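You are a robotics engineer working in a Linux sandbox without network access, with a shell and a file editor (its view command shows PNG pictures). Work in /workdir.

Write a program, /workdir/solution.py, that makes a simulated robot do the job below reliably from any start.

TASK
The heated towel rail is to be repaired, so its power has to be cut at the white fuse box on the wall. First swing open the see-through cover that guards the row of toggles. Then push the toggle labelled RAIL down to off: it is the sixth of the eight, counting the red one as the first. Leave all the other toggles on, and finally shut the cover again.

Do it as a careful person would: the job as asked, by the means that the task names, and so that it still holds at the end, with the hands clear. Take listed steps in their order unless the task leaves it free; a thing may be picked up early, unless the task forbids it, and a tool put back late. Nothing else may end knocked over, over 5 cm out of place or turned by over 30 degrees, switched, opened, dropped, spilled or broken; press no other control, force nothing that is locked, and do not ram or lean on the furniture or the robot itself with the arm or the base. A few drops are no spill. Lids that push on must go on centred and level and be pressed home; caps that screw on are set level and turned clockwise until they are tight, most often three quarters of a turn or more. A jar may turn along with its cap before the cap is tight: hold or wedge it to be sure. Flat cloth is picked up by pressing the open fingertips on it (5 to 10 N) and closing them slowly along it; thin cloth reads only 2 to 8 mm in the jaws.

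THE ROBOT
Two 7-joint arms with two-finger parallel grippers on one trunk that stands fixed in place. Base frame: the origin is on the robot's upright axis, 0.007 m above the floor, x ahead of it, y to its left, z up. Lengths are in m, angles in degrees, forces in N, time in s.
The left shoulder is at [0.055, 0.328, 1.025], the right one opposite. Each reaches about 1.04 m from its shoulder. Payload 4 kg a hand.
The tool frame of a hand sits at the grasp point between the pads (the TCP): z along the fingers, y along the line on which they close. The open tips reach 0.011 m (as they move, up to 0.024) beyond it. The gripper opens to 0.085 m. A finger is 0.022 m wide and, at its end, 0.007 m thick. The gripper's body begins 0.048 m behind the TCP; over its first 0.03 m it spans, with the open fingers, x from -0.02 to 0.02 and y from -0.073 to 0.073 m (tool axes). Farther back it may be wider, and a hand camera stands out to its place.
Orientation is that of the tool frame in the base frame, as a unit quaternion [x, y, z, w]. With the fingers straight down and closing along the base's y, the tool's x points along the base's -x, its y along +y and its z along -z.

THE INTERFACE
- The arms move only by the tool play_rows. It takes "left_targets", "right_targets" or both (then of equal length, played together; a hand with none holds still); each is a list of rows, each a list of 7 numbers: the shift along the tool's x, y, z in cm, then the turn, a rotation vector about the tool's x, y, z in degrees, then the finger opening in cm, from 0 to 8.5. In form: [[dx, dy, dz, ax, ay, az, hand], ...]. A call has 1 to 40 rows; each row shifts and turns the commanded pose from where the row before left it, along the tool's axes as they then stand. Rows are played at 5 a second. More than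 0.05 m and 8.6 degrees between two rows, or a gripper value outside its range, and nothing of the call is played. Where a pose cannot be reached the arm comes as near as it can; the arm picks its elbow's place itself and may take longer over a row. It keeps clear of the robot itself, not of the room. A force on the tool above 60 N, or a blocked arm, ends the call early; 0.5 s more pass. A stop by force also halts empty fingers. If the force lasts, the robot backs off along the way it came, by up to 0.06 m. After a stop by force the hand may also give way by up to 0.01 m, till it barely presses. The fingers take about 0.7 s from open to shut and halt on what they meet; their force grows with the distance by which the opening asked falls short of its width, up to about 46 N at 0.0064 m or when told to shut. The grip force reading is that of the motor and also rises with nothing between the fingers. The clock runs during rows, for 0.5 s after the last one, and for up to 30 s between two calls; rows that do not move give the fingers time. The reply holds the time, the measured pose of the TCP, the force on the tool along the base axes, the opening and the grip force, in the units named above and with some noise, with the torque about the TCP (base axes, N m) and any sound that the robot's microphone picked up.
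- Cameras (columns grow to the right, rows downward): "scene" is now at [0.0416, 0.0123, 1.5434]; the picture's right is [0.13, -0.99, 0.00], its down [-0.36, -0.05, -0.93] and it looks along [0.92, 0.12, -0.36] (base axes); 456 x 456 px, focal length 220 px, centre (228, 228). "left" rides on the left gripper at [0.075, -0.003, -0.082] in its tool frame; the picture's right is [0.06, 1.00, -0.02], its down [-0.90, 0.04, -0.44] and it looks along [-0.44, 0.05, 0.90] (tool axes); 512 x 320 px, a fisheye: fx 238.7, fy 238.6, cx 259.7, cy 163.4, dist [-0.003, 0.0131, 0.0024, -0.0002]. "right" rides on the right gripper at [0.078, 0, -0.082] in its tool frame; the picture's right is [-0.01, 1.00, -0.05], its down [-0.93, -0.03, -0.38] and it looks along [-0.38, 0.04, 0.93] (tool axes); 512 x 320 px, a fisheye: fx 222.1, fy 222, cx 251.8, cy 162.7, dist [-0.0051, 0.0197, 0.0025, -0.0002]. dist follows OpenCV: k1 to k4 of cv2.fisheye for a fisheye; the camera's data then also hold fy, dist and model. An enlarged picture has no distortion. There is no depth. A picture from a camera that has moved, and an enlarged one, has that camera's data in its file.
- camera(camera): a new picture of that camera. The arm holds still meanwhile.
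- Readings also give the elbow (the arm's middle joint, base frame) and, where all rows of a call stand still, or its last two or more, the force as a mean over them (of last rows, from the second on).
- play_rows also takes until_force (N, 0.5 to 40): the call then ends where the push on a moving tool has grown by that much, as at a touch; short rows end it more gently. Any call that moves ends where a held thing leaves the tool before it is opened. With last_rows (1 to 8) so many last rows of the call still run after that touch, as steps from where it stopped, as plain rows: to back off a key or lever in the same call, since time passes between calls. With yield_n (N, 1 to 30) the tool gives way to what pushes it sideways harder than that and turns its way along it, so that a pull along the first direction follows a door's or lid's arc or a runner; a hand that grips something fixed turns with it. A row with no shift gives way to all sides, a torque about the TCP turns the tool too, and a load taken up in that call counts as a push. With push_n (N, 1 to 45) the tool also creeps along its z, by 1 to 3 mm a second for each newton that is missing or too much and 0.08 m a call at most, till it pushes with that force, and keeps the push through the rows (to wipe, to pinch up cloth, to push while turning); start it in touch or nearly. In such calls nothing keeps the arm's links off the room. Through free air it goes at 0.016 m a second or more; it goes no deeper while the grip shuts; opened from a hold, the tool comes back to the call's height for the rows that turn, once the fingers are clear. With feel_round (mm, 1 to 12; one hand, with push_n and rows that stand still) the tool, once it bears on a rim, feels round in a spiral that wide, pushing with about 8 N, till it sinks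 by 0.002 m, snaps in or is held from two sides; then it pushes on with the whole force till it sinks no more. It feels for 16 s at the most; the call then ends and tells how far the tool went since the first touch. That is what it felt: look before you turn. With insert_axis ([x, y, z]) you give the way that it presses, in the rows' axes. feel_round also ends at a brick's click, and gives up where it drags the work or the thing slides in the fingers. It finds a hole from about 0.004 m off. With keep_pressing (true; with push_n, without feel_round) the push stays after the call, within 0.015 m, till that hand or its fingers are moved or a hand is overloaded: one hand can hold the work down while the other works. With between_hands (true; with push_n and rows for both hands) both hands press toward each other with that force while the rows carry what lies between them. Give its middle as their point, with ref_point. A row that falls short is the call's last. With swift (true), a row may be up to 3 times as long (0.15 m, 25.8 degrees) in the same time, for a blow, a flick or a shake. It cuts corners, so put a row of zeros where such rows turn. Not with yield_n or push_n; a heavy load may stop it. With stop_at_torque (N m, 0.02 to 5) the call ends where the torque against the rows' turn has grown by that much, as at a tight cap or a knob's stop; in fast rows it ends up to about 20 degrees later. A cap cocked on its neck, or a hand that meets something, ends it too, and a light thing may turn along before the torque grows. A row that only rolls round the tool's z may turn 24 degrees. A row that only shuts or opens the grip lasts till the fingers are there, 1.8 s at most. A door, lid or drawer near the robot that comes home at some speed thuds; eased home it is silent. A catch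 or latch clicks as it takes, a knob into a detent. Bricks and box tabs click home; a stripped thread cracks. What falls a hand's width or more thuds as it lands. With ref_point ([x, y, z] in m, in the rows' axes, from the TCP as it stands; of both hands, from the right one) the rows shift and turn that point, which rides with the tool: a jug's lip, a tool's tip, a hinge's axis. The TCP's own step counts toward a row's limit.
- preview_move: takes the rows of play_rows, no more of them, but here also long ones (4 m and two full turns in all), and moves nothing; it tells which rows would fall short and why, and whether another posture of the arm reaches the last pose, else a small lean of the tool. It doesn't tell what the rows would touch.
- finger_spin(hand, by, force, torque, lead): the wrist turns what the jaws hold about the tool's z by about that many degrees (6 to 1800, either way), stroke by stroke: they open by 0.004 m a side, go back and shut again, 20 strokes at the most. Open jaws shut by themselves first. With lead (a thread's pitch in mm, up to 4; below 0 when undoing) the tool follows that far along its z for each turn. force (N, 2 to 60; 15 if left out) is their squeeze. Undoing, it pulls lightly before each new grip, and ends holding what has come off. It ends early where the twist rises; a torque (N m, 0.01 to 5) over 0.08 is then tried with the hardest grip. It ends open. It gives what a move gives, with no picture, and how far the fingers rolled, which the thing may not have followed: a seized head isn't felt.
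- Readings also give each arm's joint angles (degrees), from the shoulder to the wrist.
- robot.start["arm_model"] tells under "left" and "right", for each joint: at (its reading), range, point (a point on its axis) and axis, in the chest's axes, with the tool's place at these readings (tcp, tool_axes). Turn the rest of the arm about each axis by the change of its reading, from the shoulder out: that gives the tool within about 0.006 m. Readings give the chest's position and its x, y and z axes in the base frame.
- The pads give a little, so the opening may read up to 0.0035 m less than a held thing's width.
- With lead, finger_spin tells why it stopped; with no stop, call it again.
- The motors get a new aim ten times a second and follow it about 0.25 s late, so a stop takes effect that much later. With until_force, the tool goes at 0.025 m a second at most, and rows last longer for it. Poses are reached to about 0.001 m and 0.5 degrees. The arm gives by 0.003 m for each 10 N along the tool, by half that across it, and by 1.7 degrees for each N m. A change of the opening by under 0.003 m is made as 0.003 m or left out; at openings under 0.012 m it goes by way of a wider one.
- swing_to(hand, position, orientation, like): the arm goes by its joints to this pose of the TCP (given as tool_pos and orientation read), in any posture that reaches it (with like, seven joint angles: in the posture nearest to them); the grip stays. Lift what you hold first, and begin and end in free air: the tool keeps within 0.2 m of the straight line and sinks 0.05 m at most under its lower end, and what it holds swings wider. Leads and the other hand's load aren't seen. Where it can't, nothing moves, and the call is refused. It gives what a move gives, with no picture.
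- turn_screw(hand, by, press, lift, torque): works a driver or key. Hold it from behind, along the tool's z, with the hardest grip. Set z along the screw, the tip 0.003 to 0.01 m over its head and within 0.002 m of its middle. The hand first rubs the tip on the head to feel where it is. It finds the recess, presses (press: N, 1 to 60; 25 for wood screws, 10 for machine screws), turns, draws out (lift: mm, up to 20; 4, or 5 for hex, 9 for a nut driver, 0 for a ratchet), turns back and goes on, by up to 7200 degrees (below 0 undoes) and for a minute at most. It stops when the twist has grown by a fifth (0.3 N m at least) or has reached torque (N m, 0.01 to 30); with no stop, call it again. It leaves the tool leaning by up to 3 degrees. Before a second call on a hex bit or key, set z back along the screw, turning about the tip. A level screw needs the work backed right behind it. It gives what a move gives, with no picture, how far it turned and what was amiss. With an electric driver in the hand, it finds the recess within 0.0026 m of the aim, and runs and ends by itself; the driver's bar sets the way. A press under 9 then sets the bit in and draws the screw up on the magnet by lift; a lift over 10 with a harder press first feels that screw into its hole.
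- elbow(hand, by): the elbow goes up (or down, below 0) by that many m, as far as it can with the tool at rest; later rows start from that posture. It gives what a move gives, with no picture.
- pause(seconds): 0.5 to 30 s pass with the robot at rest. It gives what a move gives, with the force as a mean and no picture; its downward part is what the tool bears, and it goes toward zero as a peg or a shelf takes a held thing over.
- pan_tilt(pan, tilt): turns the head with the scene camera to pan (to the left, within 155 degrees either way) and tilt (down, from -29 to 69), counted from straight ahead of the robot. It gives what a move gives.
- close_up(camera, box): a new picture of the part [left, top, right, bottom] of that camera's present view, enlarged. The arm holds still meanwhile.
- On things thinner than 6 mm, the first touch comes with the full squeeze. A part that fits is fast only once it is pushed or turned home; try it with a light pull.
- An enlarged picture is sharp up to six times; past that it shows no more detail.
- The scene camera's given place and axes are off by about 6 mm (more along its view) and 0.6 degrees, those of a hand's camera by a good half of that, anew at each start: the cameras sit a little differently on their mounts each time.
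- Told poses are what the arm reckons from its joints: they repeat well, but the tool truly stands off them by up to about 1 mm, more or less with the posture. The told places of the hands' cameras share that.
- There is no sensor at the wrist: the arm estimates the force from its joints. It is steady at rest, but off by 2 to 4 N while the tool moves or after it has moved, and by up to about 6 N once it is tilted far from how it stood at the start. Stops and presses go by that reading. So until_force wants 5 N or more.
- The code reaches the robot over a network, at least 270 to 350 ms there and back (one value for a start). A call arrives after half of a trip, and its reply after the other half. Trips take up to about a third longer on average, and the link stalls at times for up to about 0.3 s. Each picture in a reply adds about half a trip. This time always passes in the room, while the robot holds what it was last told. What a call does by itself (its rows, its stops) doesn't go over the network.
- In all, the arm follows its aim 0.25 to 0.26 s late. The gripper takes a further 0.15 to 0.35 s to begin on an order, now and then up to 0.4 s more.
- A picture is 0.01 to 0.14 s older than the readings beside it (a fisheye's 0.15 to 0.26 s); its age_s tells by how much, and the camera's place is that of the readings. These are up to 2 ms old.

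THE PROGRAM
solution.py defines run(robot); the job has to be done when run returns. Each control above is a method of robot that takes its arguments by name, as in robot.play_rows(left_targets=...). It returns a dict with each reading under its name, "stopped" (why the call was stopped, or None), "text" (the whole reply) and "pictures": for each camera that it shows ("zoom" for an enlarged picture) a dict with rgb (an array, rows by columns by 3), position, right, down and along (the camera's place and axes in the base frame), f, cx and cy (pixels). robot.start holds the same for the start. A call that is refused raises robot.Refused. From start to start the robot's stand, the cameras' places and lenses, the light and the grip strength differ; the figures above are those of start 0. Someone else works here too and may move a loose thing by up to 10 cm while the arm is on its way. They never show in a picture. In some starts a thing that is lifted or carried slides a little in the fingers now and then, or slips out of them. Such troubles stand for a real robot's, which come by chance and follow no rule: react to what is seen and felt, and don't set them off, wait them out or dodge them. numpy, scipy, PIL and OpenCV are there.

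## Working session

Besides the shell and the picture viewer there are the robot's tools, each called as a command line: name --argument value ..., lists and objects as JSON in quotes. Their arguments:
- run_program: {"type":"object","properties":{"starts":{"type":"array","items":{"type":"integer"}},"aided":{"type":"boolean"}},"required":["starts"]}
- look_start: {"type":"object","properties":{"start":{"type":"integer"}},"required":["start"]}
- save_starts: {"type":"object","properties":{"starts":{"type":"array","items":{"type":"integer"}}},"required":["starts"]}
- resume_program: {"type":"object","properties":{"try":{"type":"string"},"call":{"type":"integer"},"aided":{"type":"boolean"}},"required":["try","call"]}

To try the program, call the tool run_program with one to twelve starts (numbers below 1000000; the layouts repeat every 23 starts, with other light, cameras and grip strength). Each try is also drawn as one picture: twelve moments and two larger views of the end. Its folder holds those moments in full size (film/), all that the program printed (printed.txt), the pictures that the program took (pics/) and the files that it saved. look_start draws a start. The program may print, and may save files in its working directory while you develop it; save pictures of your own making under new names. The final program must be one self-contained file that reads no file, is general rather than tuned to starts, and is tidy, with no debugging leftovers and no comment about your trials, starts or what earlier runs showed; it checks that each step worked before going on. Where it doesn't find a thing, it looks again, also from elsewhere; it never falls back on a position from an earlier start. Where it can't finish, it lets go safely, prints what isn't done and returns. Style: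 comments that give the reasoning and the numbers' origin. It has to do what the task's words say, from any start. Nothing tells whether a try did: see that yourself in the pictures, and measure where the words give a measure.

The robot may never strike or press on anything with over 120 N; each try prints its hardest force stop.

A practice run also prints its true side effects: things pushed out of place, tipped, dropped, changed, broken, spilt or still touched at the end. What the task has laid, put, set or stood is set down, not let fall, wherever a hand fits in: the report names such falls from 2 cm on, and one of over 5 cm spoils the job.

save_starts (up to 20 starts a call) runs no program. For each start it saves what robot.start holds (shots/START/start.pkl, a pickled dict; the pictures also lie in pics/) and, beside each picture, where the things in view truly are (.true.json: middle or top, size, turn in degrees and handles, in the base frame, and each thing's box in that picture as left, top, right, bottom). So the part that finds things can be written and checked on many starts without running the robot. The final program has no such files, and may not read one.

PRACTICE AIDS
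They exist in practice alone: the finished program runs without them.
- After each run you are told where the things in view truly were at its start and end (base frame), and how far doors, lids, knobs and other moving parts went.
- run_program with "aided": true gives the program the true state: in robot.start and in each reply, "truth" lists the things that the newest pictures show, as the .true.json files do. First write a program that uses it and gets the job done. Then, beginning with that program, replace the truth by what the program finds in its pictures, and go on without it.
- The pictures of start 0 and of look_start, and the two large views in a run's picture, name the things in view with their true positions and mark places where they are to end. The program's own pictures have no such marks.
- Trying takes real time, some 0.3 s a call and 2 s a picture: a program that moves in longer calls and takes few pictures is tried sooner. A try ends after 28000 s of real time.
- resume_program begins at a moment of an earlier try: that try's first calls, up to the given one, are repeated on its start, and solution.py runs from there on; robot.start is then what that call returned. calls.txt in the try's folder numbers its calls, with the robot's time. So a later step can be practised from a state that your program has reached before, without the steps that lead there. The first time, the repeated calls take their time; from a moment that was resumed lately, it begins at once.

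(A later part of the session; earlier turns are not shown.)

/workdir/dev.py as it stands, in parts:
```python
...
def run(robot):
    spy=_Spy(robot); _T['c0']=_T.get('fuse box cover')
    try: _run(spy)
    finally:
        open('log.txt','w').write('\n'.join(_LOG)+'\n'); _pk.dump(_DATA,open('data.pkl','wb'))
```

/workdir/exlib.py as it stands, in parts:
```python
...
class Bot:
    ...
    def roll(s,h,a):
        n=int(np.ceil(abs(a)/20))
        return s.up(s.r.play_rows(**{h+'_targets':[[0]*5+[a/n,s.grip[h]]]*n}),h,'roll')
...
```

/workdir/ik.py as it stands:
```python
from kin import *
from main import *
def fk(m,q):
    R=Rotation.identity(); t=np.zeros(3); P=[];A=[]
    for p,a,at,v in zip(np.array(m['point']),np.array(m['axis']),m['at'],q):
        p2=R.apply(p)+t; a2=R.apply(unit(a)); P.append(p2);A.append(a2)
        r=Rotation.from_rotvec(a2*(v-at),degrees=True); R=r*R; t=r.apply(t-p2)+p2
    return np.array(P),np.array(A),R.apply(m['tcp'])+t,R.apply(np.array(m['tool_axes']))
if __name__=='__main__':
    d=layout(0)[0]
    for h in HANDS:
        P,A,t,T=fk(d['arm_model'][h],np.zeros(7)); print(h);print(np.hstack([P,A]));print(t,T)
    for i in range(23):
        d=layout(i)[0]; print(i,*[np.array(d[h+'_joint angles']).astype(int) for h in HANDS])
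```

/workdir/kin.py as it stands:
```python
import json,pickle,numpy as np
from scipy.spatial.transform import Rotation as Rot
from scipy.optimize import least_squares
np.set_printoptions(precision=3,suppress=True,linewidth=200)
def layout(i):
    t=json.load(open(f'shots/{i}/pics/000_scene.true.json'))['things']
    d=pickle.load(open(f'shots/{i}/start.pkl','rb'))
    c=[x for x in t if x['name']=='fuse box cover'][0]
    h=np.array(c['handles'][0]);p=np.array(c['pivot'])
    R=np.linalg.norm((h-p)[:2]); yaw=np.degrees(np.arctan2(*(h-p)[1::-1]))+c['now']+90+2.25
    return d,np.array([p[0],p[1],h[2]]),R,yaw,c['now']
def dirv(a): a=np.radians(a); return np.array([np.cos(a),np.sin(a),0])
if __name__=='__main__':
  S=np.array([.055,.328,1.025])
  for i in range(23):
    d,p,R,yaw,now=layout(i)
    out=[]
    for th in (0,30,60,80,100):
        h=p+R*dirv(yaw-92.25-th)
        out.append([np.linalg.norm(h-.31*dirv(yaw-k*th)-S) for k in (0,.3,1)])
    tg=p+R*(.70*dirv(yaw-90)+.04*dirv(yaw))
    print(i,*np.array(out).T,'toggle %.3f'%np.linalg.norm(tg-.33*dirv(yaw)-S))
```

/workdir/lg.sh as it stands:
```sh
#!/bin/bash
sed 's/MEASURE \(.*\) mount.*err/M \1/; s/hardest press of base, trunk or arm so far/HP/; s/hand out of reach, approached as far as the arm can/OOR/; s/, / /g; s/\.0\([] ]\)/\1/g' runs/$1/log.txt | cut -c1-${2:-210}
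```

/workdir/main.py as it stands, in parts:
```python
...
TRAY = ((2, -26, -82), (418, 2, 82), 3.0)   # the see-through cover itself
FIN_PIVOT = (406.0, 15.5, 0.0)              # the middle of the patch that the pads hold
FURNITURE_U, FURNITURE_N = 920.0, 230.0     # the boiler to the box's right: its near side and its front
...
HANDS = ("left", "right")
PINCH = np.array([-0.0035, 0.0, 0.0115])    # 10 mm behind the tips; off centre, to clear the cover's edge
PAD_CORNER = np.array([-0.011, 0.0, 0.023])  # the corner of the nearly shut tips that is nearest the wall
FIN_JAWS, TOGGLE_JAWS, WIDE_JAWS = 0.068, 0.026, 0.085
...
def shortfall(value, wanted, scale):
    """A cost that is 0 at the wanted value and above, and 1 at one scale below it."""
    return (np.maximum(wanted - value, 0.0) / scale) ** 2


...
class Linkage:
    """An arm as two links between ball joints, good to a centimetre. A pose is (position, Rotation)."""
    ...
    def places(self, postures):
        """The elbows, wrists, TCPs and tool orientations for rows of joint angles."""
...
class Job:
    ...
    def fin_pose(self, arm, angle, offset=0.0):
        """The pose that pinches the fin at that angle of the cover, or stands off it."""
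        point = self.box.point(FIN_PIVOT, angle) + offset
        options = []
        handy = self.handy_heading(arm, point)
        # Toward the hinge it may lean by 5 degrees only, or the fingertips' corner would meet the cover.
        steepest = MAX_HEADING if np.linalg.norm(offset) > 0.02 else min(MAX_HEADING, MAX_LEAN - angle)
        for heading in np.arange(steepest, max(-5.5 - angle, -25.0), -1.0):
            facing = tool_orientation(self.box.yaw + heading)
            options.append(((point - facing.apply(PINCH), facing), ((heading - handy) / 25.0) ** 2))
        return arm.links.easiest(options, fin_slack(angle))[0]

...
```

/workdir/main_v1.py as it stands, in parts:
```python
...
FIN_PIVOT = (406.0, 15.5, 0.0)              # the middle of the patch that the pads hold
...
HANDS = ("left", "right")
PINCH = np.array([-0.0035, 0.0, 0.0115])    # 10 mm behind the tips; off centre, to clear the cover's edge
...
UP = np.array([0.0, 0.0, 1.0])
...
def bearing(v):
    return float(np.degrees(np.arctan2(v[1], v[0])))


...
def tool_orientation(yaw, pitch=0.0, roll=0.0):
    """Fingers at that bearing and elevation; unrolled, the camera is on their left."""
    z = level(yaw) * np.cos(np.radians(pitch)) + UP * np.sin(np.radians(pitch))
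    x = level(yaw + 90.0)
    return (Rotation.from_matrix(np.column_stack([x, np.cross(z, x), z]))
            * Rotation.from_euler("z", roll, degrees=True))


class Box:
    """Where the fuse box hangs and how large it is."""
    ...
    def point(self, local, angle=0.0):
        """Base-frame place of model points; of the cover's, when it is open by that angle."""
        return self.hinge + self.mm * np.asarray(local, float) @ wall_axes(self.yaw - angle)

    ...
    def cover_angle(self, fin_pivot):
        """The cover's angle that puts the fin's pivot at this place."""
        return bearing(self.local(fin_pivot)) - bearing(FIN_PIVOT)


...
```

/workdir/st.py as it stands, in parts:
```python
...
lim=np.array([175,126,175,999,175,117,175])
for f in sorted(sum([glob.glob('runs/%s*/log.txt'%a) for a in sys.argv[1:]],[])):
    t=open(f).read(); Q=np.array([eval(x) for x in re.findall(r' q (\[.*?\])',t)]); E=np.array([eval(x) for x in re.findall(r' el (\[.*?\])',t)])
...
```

run_program --starts '[21,4,18,17]' --aided true

```text
start 21: the program ran to its end; ended at 345 s after 176 calls; force stops 0; side effects: none; picture: runs/015_start21/film.png
truly, at the start (base frame, m): fuse box cover middle [0.92, -0.113, 1.497], turned to 10.0 degrees (shut 0.0, open 110.0); key safe door middle [0.596, -0.422, 1.392], turned to 0.0 degrees (shut 0.0, open 110.0); shoe dryer timer middle [0.573, -0.246, 0.816], turned to 0.0 degrees (shut 0.0, open 180.0); wind-up torch switch middle [0.642, -0.329, 0.856], slid to 0.0 (shut 0.0, open 0.015); wind-up torch middle [0.673, -0.366, 0.828], turned -140.0 degrees; torch crank middle [0.703, -0.402, 0.867], turned to -0.0 degrees (shut 0.0, open 360.0); key safe right wheel middle [0.539, -0.464, 1.526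], turned to 0.0 degrees (shut 0.0, open 324.0)
truly, at the end (base frame, m): fuse box cover middle [0.942, -0.145, 1.497], turned to -0.0 degrees (shut 0.0, open 110.0); towel rail breaker middle [0.897, -0.2, 1.471], slid to -0.0 (shut 0.0, open 0.015); key safe door middle [0.596, -0.422, 1.392], turned to 0.0 degrees (shut 0.0, open 110.0); shoe dryer timer middle [0.573, -0.246, 0.816], turned to 0.0 degrees (shut 0.0, open 180.0); wind-up torch switch middle [0.642, -0.329, 0.856], slid to 0.0 (shut 0.0, open 0.015); wind-up torch middle [0.673, -0.366, 0.828], turned -140.0 degrees; torch crank middle [0.703, -0.402, 0.867], turned to -0.0 degrees (shut 0.0, open 360.0)
truly, parts that move: fuse box cover turns from 0 (shut) to 110 (open) degrees: 10 at the start, -0 to 89.7 on the way, -0 at the end; key safe door turns from 0 (shut) to 110 (open) degrees: 0 at the start, 0 to 0 on the way, 0 at the end; shoe dryer timer turns from 0 (shut) to 180 (open) degrees: 0 at the start, 0 to 0 on the way, 0 at the end; wind-up torch switch slides from 0 (shut) to 15 (open) mm: 0 at the start, 0 to 0 on the way, 0 at the end; torch crank turns from 0 (shut) to 360 (open) degrees: -0 at the start, -0 to -0 on the way, -0 at the end; key safe right wheel turns from 0 (shut) to 324 (open) degrees: 0 at the start, 0 to 0 on the way, 0 at the end; towel rail breaker slides from 0 (shut) to 15 (open) mm: 14.5 at the start, -0 to 14.5 on the way, -0 at the end; laundry breaker slides from 0 (shut) to 15 (open) mm: 14.5 at the start, 14.5 to 14.5 on the way, 14.5 at the end
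Done: RAIL is off and the cover is shut.

start 4: the program ran to its end; ended at 290 s after 163 calls; force stops 0; side effects: none; picture: runs/015_start4/film.png
truly, at the start (base frame, m): fuse box cover middle [0.832, -0.032, 1.499], turned to 15.0 degrees (shut 0.0, open 110.0); key safe door middle [0.514, -0.36, 1.394], turned to 0.0 degrees (shut 0.0, open 110.0); wind-up torch switch middle [0.561, -0.266, 0.853], slid to 0.0 (shut 0.0, open 0.015); torch crank middle [0.621, -0.34, 0.864], turned to 0.0 degrees (shut 0.0, open 360.0); shoe dryer timer middle [0.491, -0.182, 0.813], turned to 0.0 degrees (shut 0.0, open 180.0); wind-up torch middle [0.591, -0.303, 0.825], turned -140.0 degrees; key safe middle wheel middle [0.513, -0.356, 1.529], turned to 0.0 degrees (shut 0.0, open 324.0); key safe left wheel middle [0.569, -0.309, 1.529], turned to 0.0 degrees (shut 0.0, open 324.0)
truly, at the end (base frame, m): fuse box cover middle [0.864, -0.082, 1.499], turned to -0.0 degrees (shut 0.0, open 110.0); towel rail breaker middle [0.818, -0.137, 1.473], slid to -0.0 (shut 0.0, open 0.015); key safe door middle [0.514, -0.36, 1.394], turned to 0.0 degrees (shut 0.0, open 110.0); shoe dryer timer middle [0.491, -0.182, 0.813], turned to 0.0 degrees (shut 0.0, open 180.0); wind-up torch switch middle [0.561, -0.266, 0.853], slid to 0.0 (shut 0.0, open 0.015); wind-up torch middle [0.591, -0.303, 0.825], turned -140.0 degrees; torch crank middle [0.621, -0.34, 0.864], turned to 0.0 degrees (shut 0.0, open 360.0)
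truly, parts that move: fuse box cover turns from 0 (shut) to 110 (open) degrees: 15 at the start, 0 to 91.5 on the way, -0 at the end; key safe door turns from 0 (shut) to 110 (open) degrees: 0 at the start, 0 to 0 on the way, 0 at the end; wind-up torch switch slides from 0 (shut) to 15 (open) mm: 0 at the start, 0 to 0 on the way, 0 at the end; torch crank turns from 0 (shut) to 360 (open) degrees: 0 at the start, 0 to 0 on the way, 0 at the end; shoe dryer timer turns from 0 (shut) to 180 (open) degrees: 0 at the start, 0 to 0 on the way, 0 at the end; key safe middle wheel turns from 0 (shut) to 324 (open) degrees: 0 at the start, 0 to 0 on the way, 0 at the end; key safe left wheel turns from 0 (shut) to 324 (open) degrees: 0 at the start, 0 to 0 on the way, 0 at the end; store sockets breaker slides from 0 (shut) to 15 (open) mm: 14.7 at the start, 14.7 to 14.7 on the way, 14.7 at the end
Done: RAIL is off and the cover is shut.

start 18: the program ran to its end; ended at 280 s after 144 calls; force stops 0; side effects: none; picture: runs/015_start18/film.png
truly, at the start (base frame, m): fuse box cover middle [0.763, -0.159, 1.353], turned to 16.4 degrees (shut 0.0, open 110.0); key safe door middle [0.517, -0.492, 1.258], turned to 0.0 degrees (shut 0.0, open 110.0); shoe dryer timer middle [0.477, -0.335, 0.734], turned to 0.0 degrees (shut 0.0, open 180.0); torch crank middle [0.611, -0.462, 0.781], turned to 0.0 degrees (shut 0.0, open 360.0); wind-up torch middle [0.58, -0.433, 0.745], turned -133.0 degrees
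truly, at the end (base frame, m): fuse box cover middle [0.799, -0.205, 1.353], turned to 0.0 degrees (shut 0.0, open 110.0); towel rail breaker middle [0.764, -0.259, 1.329], slid to -0.0 (shut 0.0, open 0.013); key safe door middle [0.517, -0.492, 1.258], turned to 0.0 degrees (shut 0.0, open 110.0); boiler breaker middle [0.702, -0.325, 1.342], slid to 0.0132 (shut 0.0, open 0.013); shoe dryer timer middle [0.477, -0.335, 0.734], turned to 0.0 degrees (shut 0.0, open 180.0); store sockets breaker middle [0.733, -0.292, 1.342], slid to 0.0132 (shut 0.0, open 0.013); torch crank middle [0.611, -0.462, 0.781], turned to 0.0 degrees (shut 0.0, open 360.0); wind-up torch middle [0.58, -0.433, 0.745], turned -133.0 degrees
truly, parts that move: fuse box cover turns from 0 (shut) to 110 (open) degrees: 16.4 at the start, -0 to 94.6 on the way, 0 at the end; key safe door turns from 0 (shut) to 110 (open) degrees: 0 at the start, 0 to 0 on the way, 0 at the end; shoe dryer timer turns from 0 (shut) to 180 (open) degrees: 0 at the start, 0 to 0 on the way, 0 at the end; torch crank turns from 0 (shut) to 360 (open) degrees: 0 at the start, 0 to 0 on the way, 0 at the end; towel rail breaker slides from 0 (shut) to 13 (open) mm: 13.2 at the start, -0 to 13.2 on the way, -0 at the end; boiler breaker slides from 0 (shut) to 13 (open) mm: 13.2 at the start, 13.2 to 13.2 on the way, 13.2 at the end; store sockets breaker slides from 0 (shut) to 13 (open) mm: 13.2 at the start, 13.2 to 13.2 on the way, 13.2 at the end; bench sockets breaker slides from 0 (shut) to 13 (open) mm: 13.2 at the start, 13.2 to 13.2 on the way, 13.2 at the end
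Done: RAIL is off and the cover is shut.

start 17: the program ran to its end; ended at 203 s after 108 calls; force stops 0; side effects: none; picture: runs/015_start17/film.png
truly, at the start (base frame, m): fuse box cover middle [0.661, 0.671, 1.52], turned to 0.0 degrees (shut 0.0, open 110.0); shoe dryer timer middle [0.507, 0.31, 0.821], turned to 0.0 degrees (shut 0.0, open 180.0); wind-up torch switch middle [0.617, 0.313, 0.862], slid to 0.0 (shut 0.0, open 0.015); wind-up torch middle [0.666, 0.314, 0.834], turned -89.0 degrees; key safe door middle [0.663, 0.216, 1.412], turned to 0.0 degrees (shut 0.0, open 110.0); torch crank middle [0.714, 0.315, 0.874], turned to -0.0 degrees (shut 0.0, open 360.0)
truly, at the end (base frame, m): fuse box cover middle [0.661, 0.671, 1.52], turned to -0.0 degrees (shut 0.0, open 110.0); towel rail breaker middle [0.676, 0.599, 1.493], slid to -0.0 (shut 0.0, open 0.015); shoe dryer timer middle [0.507, 0.31, 0.821], turned to 0.0 degrees (shut 0.0, open 180.0); wind-up torch switch middle [0.617, 0.313, 0.862], slid to 0.0 (shut 0.0, open 0.015); wind-up torch middle [0.666, 0.314, 0.834], turned -89.0 degrees; key safe door middle [0.663, 0.216, 1.412], turned to 0.0 degrees (shut 0.0, open 110.0); torch crank middle [0.714, 0.315, 0.874], turned to -0.0 degrees (shut 0.0, open 360.0)
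truly, parts that move: fuse box cover turns from 0 (shut) to 110 (open) degrees: 0 at the start, 0 to 92.4 on the way, -0 at the end; shoe dryer timer turns from 0 (shut) to 180 (open) degrees: 0 at the start, 0 to 0 on the way, 0 at the end; wind-up torch switch slides from 0 (shut) to 15 (open) mm: 0 at the start, 0 to 0 on the way, 0 at the end; key safe door turns from 0 (shut) to 110 (open) degrees: 0 at the start, 0 to 0 on the way, 0 at the end; torch crank turns from 0 (shut) to 360 (open) degrees: -0 at the start, -0 to -0 on the way, -0 at the end; towel rail breaker slides from 0 (shut) to 15 (open) mm: 14.9 at the start, -0 to 14.9 on the way, -0 at the end; boiler breaker slides from 0 (shut) to 15 (open) mm: 14.9 at the start, 14.9 to 14.9 on the way, 14.9 at the end; store sockets breaker slides from 0 (shut) to 15 (open) mm: 14.9 at the start, 14.9 to 14.9 on the way, 14.9 at the end
Done: RAIL is off and the cover is shut.
```

```bash
cd /workdir && python3 st.py 015
```

```text
17(L17) t 201.3 sw 0 dq [] ref 0 tf 0 oor 0 mg 17 el 573 F 15 M TTTTT take TT sw TF push T clk 1 cov ('-0.3', '0.74') tog 0.62 [-0.4, 0.2, -0.1]
18(L18) t 278.8 sw 17 dq [42, 42] ref 0 tf 0 oor 0 mg 12 el 641 F 11 M TTTTT take TTT sw TFT push T clk 1 cov ('0.1', '0.79') tog 0.60 [-1.2, -1.8, 0.9]
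21(L21) t 343.9 sw 12 dq [8, 13] ref 0 tf 0 oor 0 mg 17 el 176 F 15 M TTTTTTTTT take TTT sw TTT push T clk 1 cov ('-0.3', '0.72') tog 0.63 [-0.4, 0.0, 0.3]
4(L4) t 288.5 sw 26 dq [8, 8] ref 0 tf 0 oor 0 mg 12 el 131 F 12 M TTTTTTTTT take TT sw TT push T clk 1 cov ('-0.3', '0.81') tog 0.56 [-2.1, -1.5, -0.6]
```

```bash
cd /workdir && ./lg.sh 015_start17 190 | grep -A11 "TAKE" | tail -14; echo; ./lg.sh 015_start18 170 | sed -n '/PUSH/,$p' | cut -c1-150 | head -70; grep -h "dq [2-9][0-9]" runs/015_start18/log.txt
```

```text
   l 4  t 104.4 [113.1 481.9 -104.8] F [-1 -1 1] w 0.0684 q [20 -48 43 72 33 71 -70] el [411 835 -197] 91.9 0.0149
--
TAKE left True
   l 9  t 177.2 [128.7 397.8 -0.1] F [-1 1 0] w 0.0425 q [31 -52 42 74 26 49 -72] el [354 825 -218] 69.5 -0.0
   l 9  t 180 [264.9 318.2 0] F [-7 -6 1] w 0.0425 q [14 -42 29 91 23 34 -89] el [447 817 -169] 46.8 -0.0
   l 9  t 182.8 [351.2 194.8 0] F [-12 -4 -0] w 0.0425 q [35 -35 35 89 18 28 -86] el [385 743 -139] 24.9 -0.0
   l 9  t 186.2 [387.7 43.4 -9] F [-7 -2 -14] w 0.0226 q [74 -28 65 78 16 23 -79] el [342 603 -116] 2.5 -0.0
   l 1  t 187.8 [387.6 44.4 -5.7] F [-1 -1 1] w 0 q [74 -28 65 78 16 23 -79] el [342 603 -116] 2.1 -0 stopped in row 1 (left hand): the held thing left the tool; the commanded pose is now th
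SWING left 0 False felt 2.8 true 2.1
   l 1  t 189.7 [388.1 44.3 -5.4] F [0 -1 1] w 0.0688 q [74 -28 65 77 15 23 -79] el [342 603 -116] -0 -0 heard: click
KEYS [('left_mean force' [0.66 -0.29 0.75]) ('right_mean force' [-0.97 0.44 -0.39]) ("left joints allow a turn about the tool's z of" [290 -150]) ('heard' 'click')] 1
   l 14  t 193.4 [382 185.2 -1.1] F [1 -3 -0] w 0.0688 q [40 -35 36 89 17 28 -85] el [368 733 -142] -0 -0.0
   l 4  t 196.3 [417 213.1 -91.2] F [-1 -1 0] w 0.0688 q [33 -32 29 88 15 51 -88] el [400 736 -129] -0 -0.0
   l 4  t 198 [453.5 243.3 -183.4] F [-2 -1 1] w 0.0688 q [30 -26 25 87 13 71 -91] el [428 710 -109] -0 -0.0

PUSH left 0.002 True heading 2 pitch 2.3
   l 15  t 156.8 [287.1 176.1 -31.5] F [-2 1 3] w 0.026 q [-101 -31 -109 89 -133 36 16] el [492 766 26] 94.4 -0.0
  S l t 159.1 [286 176 -31] q [-106 -27 -121 89 -135 31 25] dq 8 el [460 783 45] 94.4
   l 3  t 160.9 [258.1 266.2 -78.4] F [-1 -1 3] w 0.026 q [-109 -10 -134 97 -96 12 -3] el [396 886 88] 94.4 -0.0
   l 3  t 163 [228.1 357.3 -127.4] F [-0 -1 3] w 0.026 q [-71 -7 -91 100 -39 22 -62] el [407 939 92] 94.4 -0.0
   l 3  t 164.5 [198.5 446.5 -174.2] F [-1 1 2] w 0.026 q [-57 -12 -66 100 -33 43 -70] el [443 946 84] 94.4 -0.0
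   l 3  t 166 [168.2 537 -222.2] F [-2 -0 2] w 0.026 q [-61 -12 -62 100 -26 59 -73] el [440 939 85] 94.4 -0.0
   l 3  t 167.5 [138.4 627.9 -270.7] F [-1 -1 1] w 0.026 q [-71 -7 -69 100 -14 68 -79] el [403 938 92] 94.4 -0.0
   l 3  t 168.9 [108.6 718 -318.5] F [-0 -0 0] w 0.026 q [-64 8 -70 102 8 75 -97] el [291 983 93] 94.4 -0.0
TRAVEL ok left 2.6 0.8s
TOGGLE 0.77 0.60 0.97 0.99 0.95 -0.85 0.78 0.65
  S l t 174.2 [108 717 -318] q [-70 17 -87 102 18 77 -110] dq 11 el [228 1020 77] 94.4
   l 4  t 176 [60.9 680.9 -238.6] F [2 1 0] w 0.026 q [-98 23 -116 101 23 67 -105] el [247 1098 63] 94.4 -0.0
   l 4  t 177.7 [12.4 645 -159.2] F [-2 1 1] w 0.026 q [-104 32 -124 102 30 51 -103] el [232 1160 31] 94.4 -0.0
  S l t 179.7 [12 644 -159] q [-91 41 -128 102 48 61 -119] dq 6 el [148 1171 -10] 94.4
   l 4  t 181.3 [-34.5 608 -79.5] F [-1 1 3] w 0.026 q [-91 48 -128 105 61 41 -118] el [121 1201 -49] 94.4 -0.0
  S l t 182.5 [-34 608 -79] q [-93 47 -127 105 58 39 -116] dq 22 el [133 1202 -41] 94.4
  S l t 183.9 [-34 608 -79] q [-95 45 -126 105 55 37 -113] dq 24 el [147 1202 -32] 94.4
  S l t 185.2 [-35 608 -79] q [-96 44 -125 105 52 36 -112] dq 21 el [154 1203 -28] 94.4
   l 4  t 186.8 [-82.2 569.6 0.4] F [-1 2 2] w 0.026 q [-91 47 -114 104 63 7 -110] el [120 1194 -43] 94.4 -0.0
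TRAVEL ok left 8 2.3s
   l 5  t 188.7 [-61.8 478.4 -0.7] F [-2 1 3] w 0.0688 q [-80 35 -99 101 58 -4 -113] el [141 1105 20] 94.4 -0.0
COVER left 0.2s 94.6 true 94.4 score 0.67 next 0.43
   l 13 10 t 193.4 [-48.4 416.4 0.9] F [-0 2 2] w 0.0688 q [-67 36 -92 96 57 -3 -111] el [106 1058 16] 94.1 -0.0
   l 1 10 t 194.5 [-48.5 415.6 -0.6] F [-1 2 2] w 0.0688 q [-67 35 -92 96 57 -4 -111] el [106 1056 16] 94.1 -0.0
   l 1  t 196.8 [-48.2 415.6 -0.8] F [-2 1 2] w 0.0376 q [-67 36 -92 96 58 -3 -111] el [102 1058 12] 94.1 -0.0
TAKE left True
   l 10  t 199.8 [104.7 402.7 -0.4] F [-6 -4 5] w 0.0376 q [-70 31 -102 105 58 -7 -117] el [140 1059 34] 72 -0.0
   l 10  t 202.7 [242.4 324.6 -0.5] F [-8 -1 8] w 0.0376 q [-46 35 -97 99 57 -4 -112] el [90 966 19] 49 -0.0
   l 10  t 205.7 [338.9 196.7 -0.9] F [-8 -1 6] w 0.0376 q [-14 43 -85 81 66 3 -113] el [81 804 -19] 26 -0.0
   l 10  t 207.7 [355.6 155.5 -3.4] F [-5 1 4] w 0 q [-6 51 -89 73 67 10 -104] el [71 744 -63] 19.1 -0 stopped in row 3 (left hand): the held thing le
   l 1  t 208.7 [355.7 155 -3.8] F [-4 1 3] w 0 q [-6 51 -89 73 67 10 -104] el [72 743 -64] 19 -0.0
SWING left 0 False felt 19.6 true 19.0
   l 1  t 210.4 [356.3 155 -4.1] F [-4 2 3] w 0.0684 q [-6 51 -89 73 67 10 -104] el [72 743 -64] 19 -0.0
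   l 14  t 214.1 [305 306.7 0.2] F [-1 -1 3] w 0.0684 q [-37 36 -96 98 58 -3 -112] el [81 927 12] 19 -0.0
  S l t 217.4 [305 306 0] q [-33 17 -68 98 79 -28 -149] dq 42 el [215 936 78] 19.0
  S l t 219.7 [304 306 1] q [-37 35 -94 98 70 -5 -125] dq 6 el [90 929 17] 19.0
  S l t 222 [305 306 1] q [-33 17 -69 98 79 -28 -149] dq 42 el [212 936 77] 19.0
   l 4  t 224.9 [265.3 390 -63.8] F [-2 1 3] w 0.0684 q [-52 39 -116 104 64 24 -129] el [65 998 0] 19 -0.0
   l 4  t 226.6 [227.2 471.4 -126.2] F [-2 -1 3] w 0.0684 q [-61 39 -125 104 51 47 -129] el [76 1041 0] 19 -0.0
   l 4  t 228.3 [188 553.6 -191] F [-2 -1 2] w 0.0684 q [-67 37 -125 102 42 64 -131] el [95 1064 6] 19 -0.0
   l 4  t 230 [147.6 635.1 -253.9] F [-1 -1 1] w 0.0684 q [-67 36 -118 101 36 78 -132] el [104 1064 12] 19 -0.0
   l 4  t 231.7 [109 718.6 -318.2] F [0 -0 1] w 0.0684 q [-65 36 -104 102 35 88 -133] el [102 1050 16] 19 -0.0
TRAVEL ok left 1.3 0.6s
COVER scene 0.2s 18.8 true 19 score 0.68 next 0.31
   l 4  t 236.6 [149.1 634.3 -253.8] F [-1 2 -1] w 0.0684 q [-67 35 -118 101 36 78 -132] el [108 1062 16] 19 -0.0
   l 4  t 238.4 [187.8 551 -191.1] F [-1 1 1] w 0.0684 q [-66 37 -125 102 42 64 -131] el [95 1061 7] 19 -0.0
   l 4  t 240.1 [228.3 468.1 -127.2] F [-2 2 3] w 0.0684 q [-61 38 -124 104 51 46 -129] el [80 1040 2] 19 -0.0
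   l 4  t 241.9 [268.1 385.6 -63.6] F [-3 1 2] w 0.0684 q [-51 38 -115 103 63 23 -128] el [69 995 2] 19 -0.0
  S l t 243.9 [268 385 -63] q [-41 50 -123 103 81 41 -138] dq 5 el [1 940 -60] 19.0
   l 4  t 245.5 [306.2 299.4 -0.8] F [-3 2 3] w 0.0684 q [-28 55 -114 97 104 24 -139] el [-7 854 -91] 19 -0.0
TRAVEL ok left 7 1.8s
   l 5  t 247.4 [345.9 213.4 1.1] F [-1 -1 3] w 0.0684 q [-13 56 -105 84 99 21 -130] el [24 767 -98] 19 -0.0
   l 14 10 t 251 [371.2 155.1 -1] F [-3 3 2] w 0.0684 q [-3 59 -103 73 92 22 -117] el [54 706 -115] 19 -0.0
   l 1  t 253.4 [371.3 155.2 -1] F [-1 3 2] w 0.0376 q [-3 59 -102 73 92 21 -118] el [55 708 -114] 18.6 -0.0
TAKE left True
   l 7  t 255.8 [400 45.6 -1.1] F [-3 3 3] w 0.0376 q [17 57 -90 57 124 33 -148] el [170 624 -104] 2.4 -0.0
   l 23 12 t 259.1 [400.9 28.7 -1.2] F [0 3 2] w 0.0376 q [20 58 -89 52 122 31 -144] el [184 614 -108] -0 -0 heard: click stopped in row 12 (left hand
KEYS [("left joints allow a turn about the tool's z of" [360 -80]) ('heard' 'click') ('stopped in row 12 (left hand)' "the force on the tool changed b
   l 1  t 260.2 [400.9 28.6 -1.1] F [1 3 3] w 0.0376 q [20 58 -89 52 121 31 -143] el [184 614 -108] -0 -0.0
SWING left 0 True felt 0.2 true -0.0
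   l 1  t 261.9 [400.2 27.9 0.4] F [-1 0 3] w 0.068 q [20 58 -89 51 121 31 -143] el [185 614 -108] 0 -0.0
   l 14  t 265.6 [387 186.6 -0.7] F [-2 0 3] w 0.068 q [2 54 -105 86 133 51 -162] el [93 694 -86] 0 -0.0
   l 4  t 268.1 [339.9 275.3 -53.2] F [-0 1 3] w 0.068 q [-9 49 -112 95 112 63 -162] el [69 763 -53] 0 -0.0
   l 4  t 269.7 [295.8 364.2 -106.1] F [-0 0 2] w 0.068 q [-18 46 -121 99 93 74 -163] el [53 820 -36] 0 -0.0
  S l t 272.1 [295 364 -105] q [-33 28 -108 99 75 48 -158] dq 7 el [134 922 44] 0.0
   l 4  t 273.8 [248.4 452.4 -159.8] F [-1 -1 1] w 0.068 q [-43 33 -118 100 61 63 -152] el [100 958 26] 0 -0.0
   l 4  t 275.4 [201.7 540.9 -212.1] F [-0 -1 2] w 0.068 q [-50 37 -121 100 51 76 -148] el [80 989 10] 0 -0.0
   l 4  t 277.1 [156.2 629.5 -264.8] F [-1 1 1] w 0.068 q [-55 41 -119 101 45 87 -147] el [56 1016 -10] 0 -0.0
   l 4  t 278.8 [108.5 717.6 -318.3] F [-1 0 -1] w 0.068 q [-59 46 -112 102 42 97 -145] el [35 1037 -35] 0 -0.0
  S l t 182.5 [-34, 608, -79] q [-93, 47, -127, 105, 58, 39, -116] dq 22 el [133, 1202, -41] 94.4
  S l t 183.9 [-34, 608, -79] q [-95, 45, -126, 105, 55, 37, -113] dq 24 el [147, 1202, -32] 94.4
  S l t 185.2 [-35, 608, -79] q [-96, 44, -125, 105, 52, 36, -112] dq 21 el [154, 1203, -28] 94.4
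  S l t 217.4 [305, 306, 0] q [-33, 17, -68, 98, 79, -28, -149] dq 42 el [215, 936, 78] 19.0
  S l t 222.0 [305, 306, 1] q [-33, 17, -69, 98, 79, -28, -149] dq 42 el [212, 936, 77] 19.0
```

```bash
cd /workdir && cat > slip.py <<'E'
import re,sys,glob
from ik import *
for f in sorted(sum([glob.glob('runs/%s*/log.txt'%a) for a in sys.argv[1:]],[])):
    k=int(f.split('start')[1].split('/')[0]); d,p,R,yaw,now=layout(k%23); L={h[0]:Linkage(d,h) for h in HANDS}
    bx=[x for x in pickle.load(open(f.replace('log.txt','data.pkl'),'rb')) if x[0]=='measure'][-1][3]; b=Box(*bx)
    ls=open(f).read().split('\n'); out=None
    for i,line in enumerate(ls[:-1]):
        if ls[i+1].startswith('TAKE') and 'True' in ls[i+1]: out=[];F0=None
        if out is None: continue
        if line.startswith('SWING'): print(f[5:-8].replace('_start',':'),line.split()[1][0],' | '.join(out[:-1])); out=None; continue
        m=re.match(r'\s+([lr]) \d+ (\d*) t \S+ (\[.*?\]) F (\[.*?\]) w (\S+) q (\[.*?\]) (?:el \[.*?\] )?(\S+)',line)
        if not m: continue
        T=L[m[1]].places(np.array([eval(m[6])])+.5*np.sign(eval(m[6])))[3][0]; h=bearing(T.apply(UP))-b.yaw; T=tool_orientation(b.yaw+h); P=b.point(eval(m[3]))
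        a=float(m[7]) if m[7]!='None' else b.cover_angle(P+T.apply(PINCH))
        x=T.inv().apply(b.point(FIN_PIVOT,a)-P)*1000; F=np.array(eval(m[4])); F0=F if F0 is None else F0; F=F-F0; c,s=np.cos(np.radians(a)),np.sin(np.radians(a))
        out.append('%.0f/%.0f (%.0f,%.0f)'%(a,a+h,x[0],x[2])+(' r%.0f t%.0f'%(F[0]*c+F[1]*s,F[1]*c-F[0]*s) if out else '')+(' LOST' if float(m[5])<.03 else ''))
E
python3 slip.py 009 010 012 015; sed -n '/def lead/,/def short_of/p' main_v1.py | head -24
```

```text
009:0 l 14/34 (-3,12)
009:0 l 94/107 (-8,10) | 2/23 (-11,8) r-6 t-3
009:11 r -0/20 (-2,9) | 2/21 (-2,10) r2 t1
009:11 l 46/66 (-2,11)
009:16 l 0/20 (-4,11) | 2/22 (-3,11) r-1 t-3
009:16 l 90/107 (-6,11) | 2/22 (-13,14) r-9 t2 | -0/21 (-12,14) r-1 t6 | -0/20 (-12,13) r0 t6
010:11 r 0/20 (-3,10) | 3/23 (-2,9) r3 t-1 | 23/41 (0,12) r-2 t-2 | 45/66 (2,16) r3 t-4
010:11 l 46/66 (-1,10) | 70/87 (2,13) r2 t-3 | 94/102 (-1,14) r3 t-5
010:11 l 94/109 (-3,12) | 71/92 (-4,14) r6 t2 | 46/66 (-6,14) r1 t1
010:11 r 46/69 (-3,12) | 24/46 (-6,10) r-2 t4 | 2/23 (-9,10) r-4 t2 | 0/20 (-10,11) r-9 t-10
010:19 r -0/24 (-3,11) | 2/27 (-3,11) r-1 t-4 | 15/39 (-1,13) r-2 t-7 | 31/63 (1,15) r-1 t-4
010:19 l 31/51 (-4,11) | 51/69 (-2,14) r2 t-4 | 71/88 (-2,16) r4 t-4 | 89/101 (-4,16) r2 t-8
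010:19 l 88/108 (-8,10) | 70/91 (-7,11) r-0 t1 | 50/72 (-7,11) r1 t-0 | 31/51 (-8,9) r-1 t-0
010:19 r 31/65 (-4,12) | 17/45 (-6,9) r-6 t2 | 3/28 (-8,8) r-1 t0 | -0/25 (-8,9) r-1 t0
010:2 l 14/21 (-5,12) | 34/53 (-1,13) r4 t-3 | 54/73 (1,14) r-5 t-2 | 75/93 (3,15) r-2 t-3 | 94/105 (-0,17) r-2 t-5
010:2 l 94/108 (-4,12) | 74/96 (-5,13) r0 t3 | 55/76 (-7,13) r-16 t2 | 36/56 (-9,13) r-8 t2
010:2 r 36/70 (-1,11) | 19/44 (-6,9) r-8 t3 | 3/25 (-9,8) r-6 t3 | -0/20 (-9,10) r-1 t4
012:17 l -0/21 (-3,11) | 2/23 (-2,11) r1 t-6 | 22/40 (1,14) r4 t-6 | 46/65 (1,18) r6 t-6 | 69/88 (2,19) r-0 t-4 | 91/104 (-2,22) r6 t-5
012:21 l 10/25 (-4,11) | 30/50 (-0,14) r4 t-2 | 50/69 (1,17) r5 t-5 | 70/89 (2,18) r1 t-3 | 89/106 (-2,20) r1 t-4
012:4 l 15/35 (-4,11) | 34/52 (-2,13) r3 t-2 | 54/72 (1,15) r2 t-2 | 73/91 (1,16) r-2 t-4 | 91/102 (-1,16) r1 t-6
012:4 l 91/107 (-3,11) | 69/90 (-4,12) r1 t4 | 47/69 (-5,11) r4 t3 | 24/45 (-7,10) r-6 t2 | 2/20 (-12,10) r-6 t0 | -0/17 (-12,10) r-2 t3
015:17 l 0/-5 (-4,9) | 3/-5 (-3,9) r1 t-2 | 23/22 (2,11) r6 t-3 | 46/65 (4,19) r11 t-2 | 70/88 (3,21) r2 t-5 | 92/106 (-1,23) r5 t-3
015:17 l 92/108 (-3,12) | 70/90 (-3,12) r4 t1 | 47/68 (-6,11) r-6 t2 | 25/28 (-12,10) r-10 t4 | 2/-4 (-17,13) r-6 t1 LOST
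015:18 l 16/-5 (-4,13) | 36/15 (-1,13) r6 t-0 | 55/40 (2,18) r6 t-3 | 75/74 (1,21) r2 t-4 | 94/105 (-3,23) r4 t-4
015:18 l 94/108 (-6,10) | 72/74 (-6,11) r-6 t2 | 49/36 (-9,10) r-5 t3 | 26/4 (-15,11) r-6 t1 | 19/-5 (-17,16) r-3 t1 LOST
015:18 l 19/-6 (-3,13) | 2/-4 (-3,13) r-2 t0 | -0/-7 (-3,13) r1 t0
015:21 l 10/18 (-3,11) | 30/26 (-1,12) r3 t-3 | 50/57 (1,17) r8 t-1 | 70/90 (2,19) r-2 t-1 | 90/106 (-3,21) r-2 t-2
015:21 l 89/108 (-5,11) | 70/90 (-6,11) r-0 t1 | 50/58 (-9,10) r-8 t1 | 31/30 (-12,9) r-3 t2
015:21 r 31/66 (-3,11) | 17/45 (-7,8) r-7 t0 | 3/29 (-10,8) r-4 t2 | -0/28 (-10,8) r-2 t3
015:4 l 15/8 (-3,12) | 34/34 (0,13) r5 t-2 | 54/66 (3,17) r5 t-2 | 73/91 (3,19) r-2 t-4 | 92/103 (0,21) r-0 t-5
015:4 l 91/108 (-4,11) | 69/91 (-4,11) r0 t2 | 47/56 (-6,11) r-4 t2 | 25/22 (-12,10) r-10 t0 | 2/4 (-14,11) r-6 t1 | 0/1 (-14,11) r-3 t2
    def lead(self, arm, end):
        """Lead the held fin along its arc; True if it is still held."""
        stages = [(a, 0.025) for a in np.linspace(self.angle, end, int(abs(end - self.angle) / 25.0) + 2)[1:]]
        if self.angle < NEARLY_SHUT:        # ease it out of the catch
            stages.insert(0, (NEARLY_SHUT, 0.003))
        angle, wider = self.angle, 0.0
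        for stop, step in stages:
            angles = np.linspace(angle, stop, int(abs(stop - angle) / 2.5) + 2)[1:]
            outward = level(self.box.yaw - angles - 90.0)
            poses = [self.fin_pose(arm, a, wider * r) for a, r in zip(angles, outward)]
            arm.follow(poses, step, loaded=True)
            if not self.holds_fin(arm) or abs(self.felt_angle(arm) - stop) > 8.0:
                return False
            # The fin rolls a little between the pads; what the arm gives way tells the arc's true radius.
            angle, wider = stop, np.clip(wider + (arm.pose[0] - poses[-1][0]) @ outward[-1], -0.015, 0.015)
        return True

    def swing(self, arm, end):
        """Take the held cover to that angle, pressing it home if it is to be shut; True if still held."""
        held = self.lead(arm, max(end, NEARLY_SHUT))
        if held and end == 0.0:
            for force in (12, 25, 40):      # no harder than the catch needs; it may need 36 N
                arm.push(-self.box.out, force, 0.025, step=0.002)
                if "click" in arm.reading["text"]:
```

```bash
cd /workdir && cat > piv.py <<'E'
import numpy as np
TIP=21.5
def ax(l): l=np.radians(l); return np.array([-np.cos(l),-np.sin(l)]),np.array([np.sin(l),-np.cos(l)])
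def clip(P,n,c):
    o=[]
    for a,b in zip(P,P[1:]+P[:1]):
        da,db=c-a@n,c-b@n
        if da>=0:o.append(a)
        if da*db<0:o.append(a+(b-a)*da/(da-db))
    return o
def poly(p,l):
    u,n=ax(l);P=[p+a*u+b*n for a,b in((-5,-13.5),(5,-13.5),(5,10.5),(-5,10.5))]
    for nn,c in(((1,0),11),((-1,0),11),((0,1),TIP)): P=clip(P,np.array(nn),c) if P else P
    return np.array(p if False else P)
def area(P): return 0 if len(P)<3 else abs(np.dot(P[:,0],np.roll(P[:,1],1))-np.dot(P[:,1],np.roll(P[:,0],1)))/2
def clear(p,l):
    u,n=ax(l); pts=np.array([(x,z) for x in(-11,11) for z in np.arange(-20,TIP+.1,.5)])-p; a,b=pts@u-9,pts@n+16.5
    return (np.hypot(np.maximum(a,0),np.maximum(b,0))-3).min()
def run(p,l0,l1,K,out=None):
    p=np.array(p,float);A=999;C=99;ls=np.linspace(l0,l1,int(abs(l1-l0))+1)
    for l in ls[:-1]:
        P=poly(p,l);A=min(A,area(P));C=min(C,clear(p,l))
        if A<1: break
        z0=np.linspace(-40,TIP,600); w=np.maximum(P[:,1]-z0[:,None],0); w=w[abs(w.sum(1)-K).argmin()]
        c=w@P/w.sum()
        for i in range(10): v=w/(np.linalg.norm(P-c,axis=1)+2); c=v@P/v.sum()
        d=np.radians(ls[1]-ls[0]); r=p-c; p=c+np.array([[np.cos(d),-np.sin(d)],[np.sin(d),np.cos(d)]])@r
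    return p,A,C
if __name__=='__main__':
  for K in(10,20,40,80):
    print(K,[run((-3,12),108,l,K)[0].round().tolist() for l in(90,68,28,-4)],[run((-3,11),66,l,K)[0].round().tolist() for l in(45,29)],[run((-3,10),-5,l,K)[0].round().tolist() for l in(22,65,88,106)])
E
python3 piv.py
```

```text
10 [[-5.0, 14.0], [-7.0, 13.0], [-13.0, 12.0], [-16.0, 14.0]] [[-7.0, 9.0], [-10.0, 8.0]] [[2.0, 11.0], [8.0, 17.0], [9.0, 17.0], [10.0, 20.0]]
20 [[-5.0, 14.0], [-7.0, 13.0], [-12.0, 13.0], [-16.0, 14.0]] [[-7.0, 9.0], [-10.0, 8.0]] [[2.0, 11.0], [8.0, 17.0], [9.0, 18.0], [10.0, 20.0]]
40 [[-4.0, 13.0], [-5.0, 13.0], [-11.0, 12.0], [-16.0, 13.0]] [[-6.0, 9.0], [-9.0, 8.0]] [[2.0, 11.0], [8.0, 17.0], [9.0, 18.0], [9.0, 20.0]]
80 [[-4.0, 13.0], [-4.0, 13.0], [-10.0, 11.0], [-15.0, 12.0]] [[-5.0, 9.0], [-9.0, 8.0]] [[2.0, 11.0], [7.0, 15.0], [8.0, 17.0], [9.0, 19.0]]
```

```bash
cd /workdir && cat > piv2.py <<'E'
from piv import *
from multiprocessing import Pool
from scipy.ndimage import minimum_filter
X=np.arange(-16,9,1.);Z=np.arange(6,29,1.)
def f(s):
    R=[[run((x,z),*s,20) for z in Z] for x in X]; A=np.array([[r[1] for r in q] for q in R]);C=np.array([[r[2] for r in q] for q in R])
    fp=np.hypot(*np.mgrid[-2:3,-2:3])<=2.1; Aw=minimum_filter(A,footprint=fp,mode='constant');Cw=minimum_filter(C,footprint=fp)
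    o=''
    for c0 in(-1,1):
        sc=np.minimum(Aw,120)/20+np.minimum(Cw,c0)*2; i,j=np.unravel_index(sc.argmax(),sc.shape); o+=' | start (%.0f,%.0f) end %s area %.0f/%.0f clear %.1f/%.1f'%(X[i],Z[j],R[i][j][0].round(),A[i,j],Aw[i,j],C[i,j],Cw[i,j])
    return str(s)+o
print('\n'.join(Pool(4).map(f,[(0,105),(20,105),(0,85),(20,65),(50,105),(0,50),(105,0),(105,20),(85,0),(105,50),(66,25),(50,0)])))
E
OMP_NUM_THREADS=1 python3 piv2.py
```

```text
(0, 105) | start (-7,17) end [-1. 16.] area 134/102 clear 1.2/-0.6 | start (-7,19) end [-3. 16.] area 117/88 clear 3.0/1.2
(20, 105) | start (-7,17) end [-1. 16.] area 141/119 clear 1.4/-0.3 | start (-7,19) end [-3. 16.] area 123/102 clear 3.0/1.4
(0, 85) | start (-8,12) end [ 2. 17.] area 160/120 clear 0.3/-0.8 | start (-7,15) end [-1. 17.] area 150/116 clear 3.3/1.1
(20, 65) | start (-8,10) end [-0. 14.] area 169/128 clear 0.4/-0.8 | start (-7,14) end [-2. 16.] area 162/135 clear 3.4/1.6
(50, 105) | start (-7,13) end [-1. 16.] area 156/131 clear 0.8/-1.0 | start (-8,16) end [-3. 16.] area 137/116 clear 3.0/1.2
(0, 50) | start (-8,11) end [-0. 14.] area 168/126 clear 0.7/-0.7 | start (-7,13) end [-1. 17.] area 171/133 clear 3.0/1.0
(105, 0) | start (-2,18) end [-7. 18.] area 128/85 clear 1.6/-0.4 | start (-4,18) end [-6. 19.] area 101/73 clear 3.6/1.6
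(105, 20) | start (-2,17) end [-8. 17.] area 130/108 clear 1.6/-0.4 | start (-4,17) end [-9. 19.] area 108/91 clear 3.6/1.6
(85, 0) | start (-3,19) end [-6. 18.] area 111/97 clear 5.3/3.3 | start (-3,19) end [-6. 18.] area 111/97 clear 5.3/3.3
(105, 50) | start (-2,8) end [-8.  7.] area 146/126 clear 1.6/-0.4 | start (-4,8) end [-9.  9.] area 126/106 clear 3.6/1.6
(66, 25) | start (-4,17) end [-7. 16.] area 147/122 clear 5.3/3.4 | start (-4,17) end [-7. 16.] area 147/122 clear 5.3/3.4
(50, 0) | start (-2,17) end [-7. 14.] area 163/125 clear 3.7/2.2 | start (-2,17) end [-7. 14.] area 163/125 clear 3.7/2.2
```

```bash
cd /workdir && cat > piv3.py <<'E'
from piv import *
for s in[(-5,106),(20,105),(20,65),(50,105),(108,-5),(108,20),(108,40),(66,25)]:
    u,n=ax(s[0]); p=np.array([-4.5,19])+2.5*u+1*n; R=[run(p+e,*s,20) for e in[(0,0),(2.5,0),(-2.5,0),(0,2.5),(0,-2.5)]]
    print(s,p.round(1),*['%s a%.0f c%.0f'%(r[0].round().astype(int),r[1],r[2]) for r in R])
E
python3 piv3.py; python3 - <<'E'
s=open('/workdir/main.py').read()
s=s.replace('FIN_PIVOT = (406.0, 15.5, 0.0)              # the middle of the patch that the pads hold','FIN_PIVOT = (403.5, 14.5, 0.0)              # the spot about which the fin turns between the pads')
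s=s.replace('''PINCH = np.array([-0.0035, 0.0, 0.0115])    # 10 mm behind the tips; off centre, to clear the cover's edge
''','''# The pads press hardest at their tips, so that is where a pinched thing pivots: held deeper, the fin
# would roll out sideways. Off centre, the fingers' sides clear the cover's edge.
PINCH = np.array([-0.0045, 0.0, 0.019])
''')
s=s.replace('''            options.append(((point - facing.apply(PINCH), facing), ((heading - handy) / 25.0) ** 2))''','''            options.append(((point - facing.apply(PINCH), facing),
                            ((heading - handy) / 25.0) ** 2 + shortfall(80.0, heading + angle, 40.0)))''')
open('/workdir/main.py','w').write(s)
E
cat main.py dev.py > solution.py; sed -i 's/b.point(FIN_PIVOT,a)/b.point((406,15.5,0),a)/' slip.py
```

```text
(-5, 106) [-7.1 18.2] [-2 16] a119 c2 [-2 20] a102 c1 [-2 16] a85 c2 [-4 16] a96 c4 [ 0 17] a137 c-0
(20, 105) [-6.5 17.2] [-1 16] a141 c1 [-2 19] a117 c2 [-3 16] a118 c3 [-3 16] a113 c3 [ 1 16] a162 c-1
(20, 65) [-6.5 17.2] [-4 18] a141 c6 [-2 21] a117 c5 [-6 17] a118 c7 [-6 20] a113 c8 [-2 17] a162 c4
(50, 105) [-5.3 16.4] [-1 16] a156 c1 [ 1 16] a169 c-1 [-3 16] a136 c3 [-2 16] a134 c2 [ 0 16] a171 c-0
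(108, -5) [-2.8 16.9] [-10  19] a77 c2 [-10  16] a93 c-1 [-10  21] a63 c4 [-4 19] a98 c2 [-11  19] a66 c2
(108, 20) [-2.8 16.9] [-9 18] a119 c2 [-8 15] a147 c-1 [-10  21] a92 c4 [-4 19] a98 c2 [-9 18] a110 c2
(108, 40) [-2.8 16.9] [-7 18] a132 c2 [-6 16] a158 c-1 [-9 20] a105 c4 [-3 20] a98 c2 [-8 18] a128 c2
(66, 25) [-4.6 16.3] [-9 15] a136 c6 [-6 14] a168 c3 [-11  16] a100 c8 [-6 18] a131 c7 [-11  12] a107 c5
```

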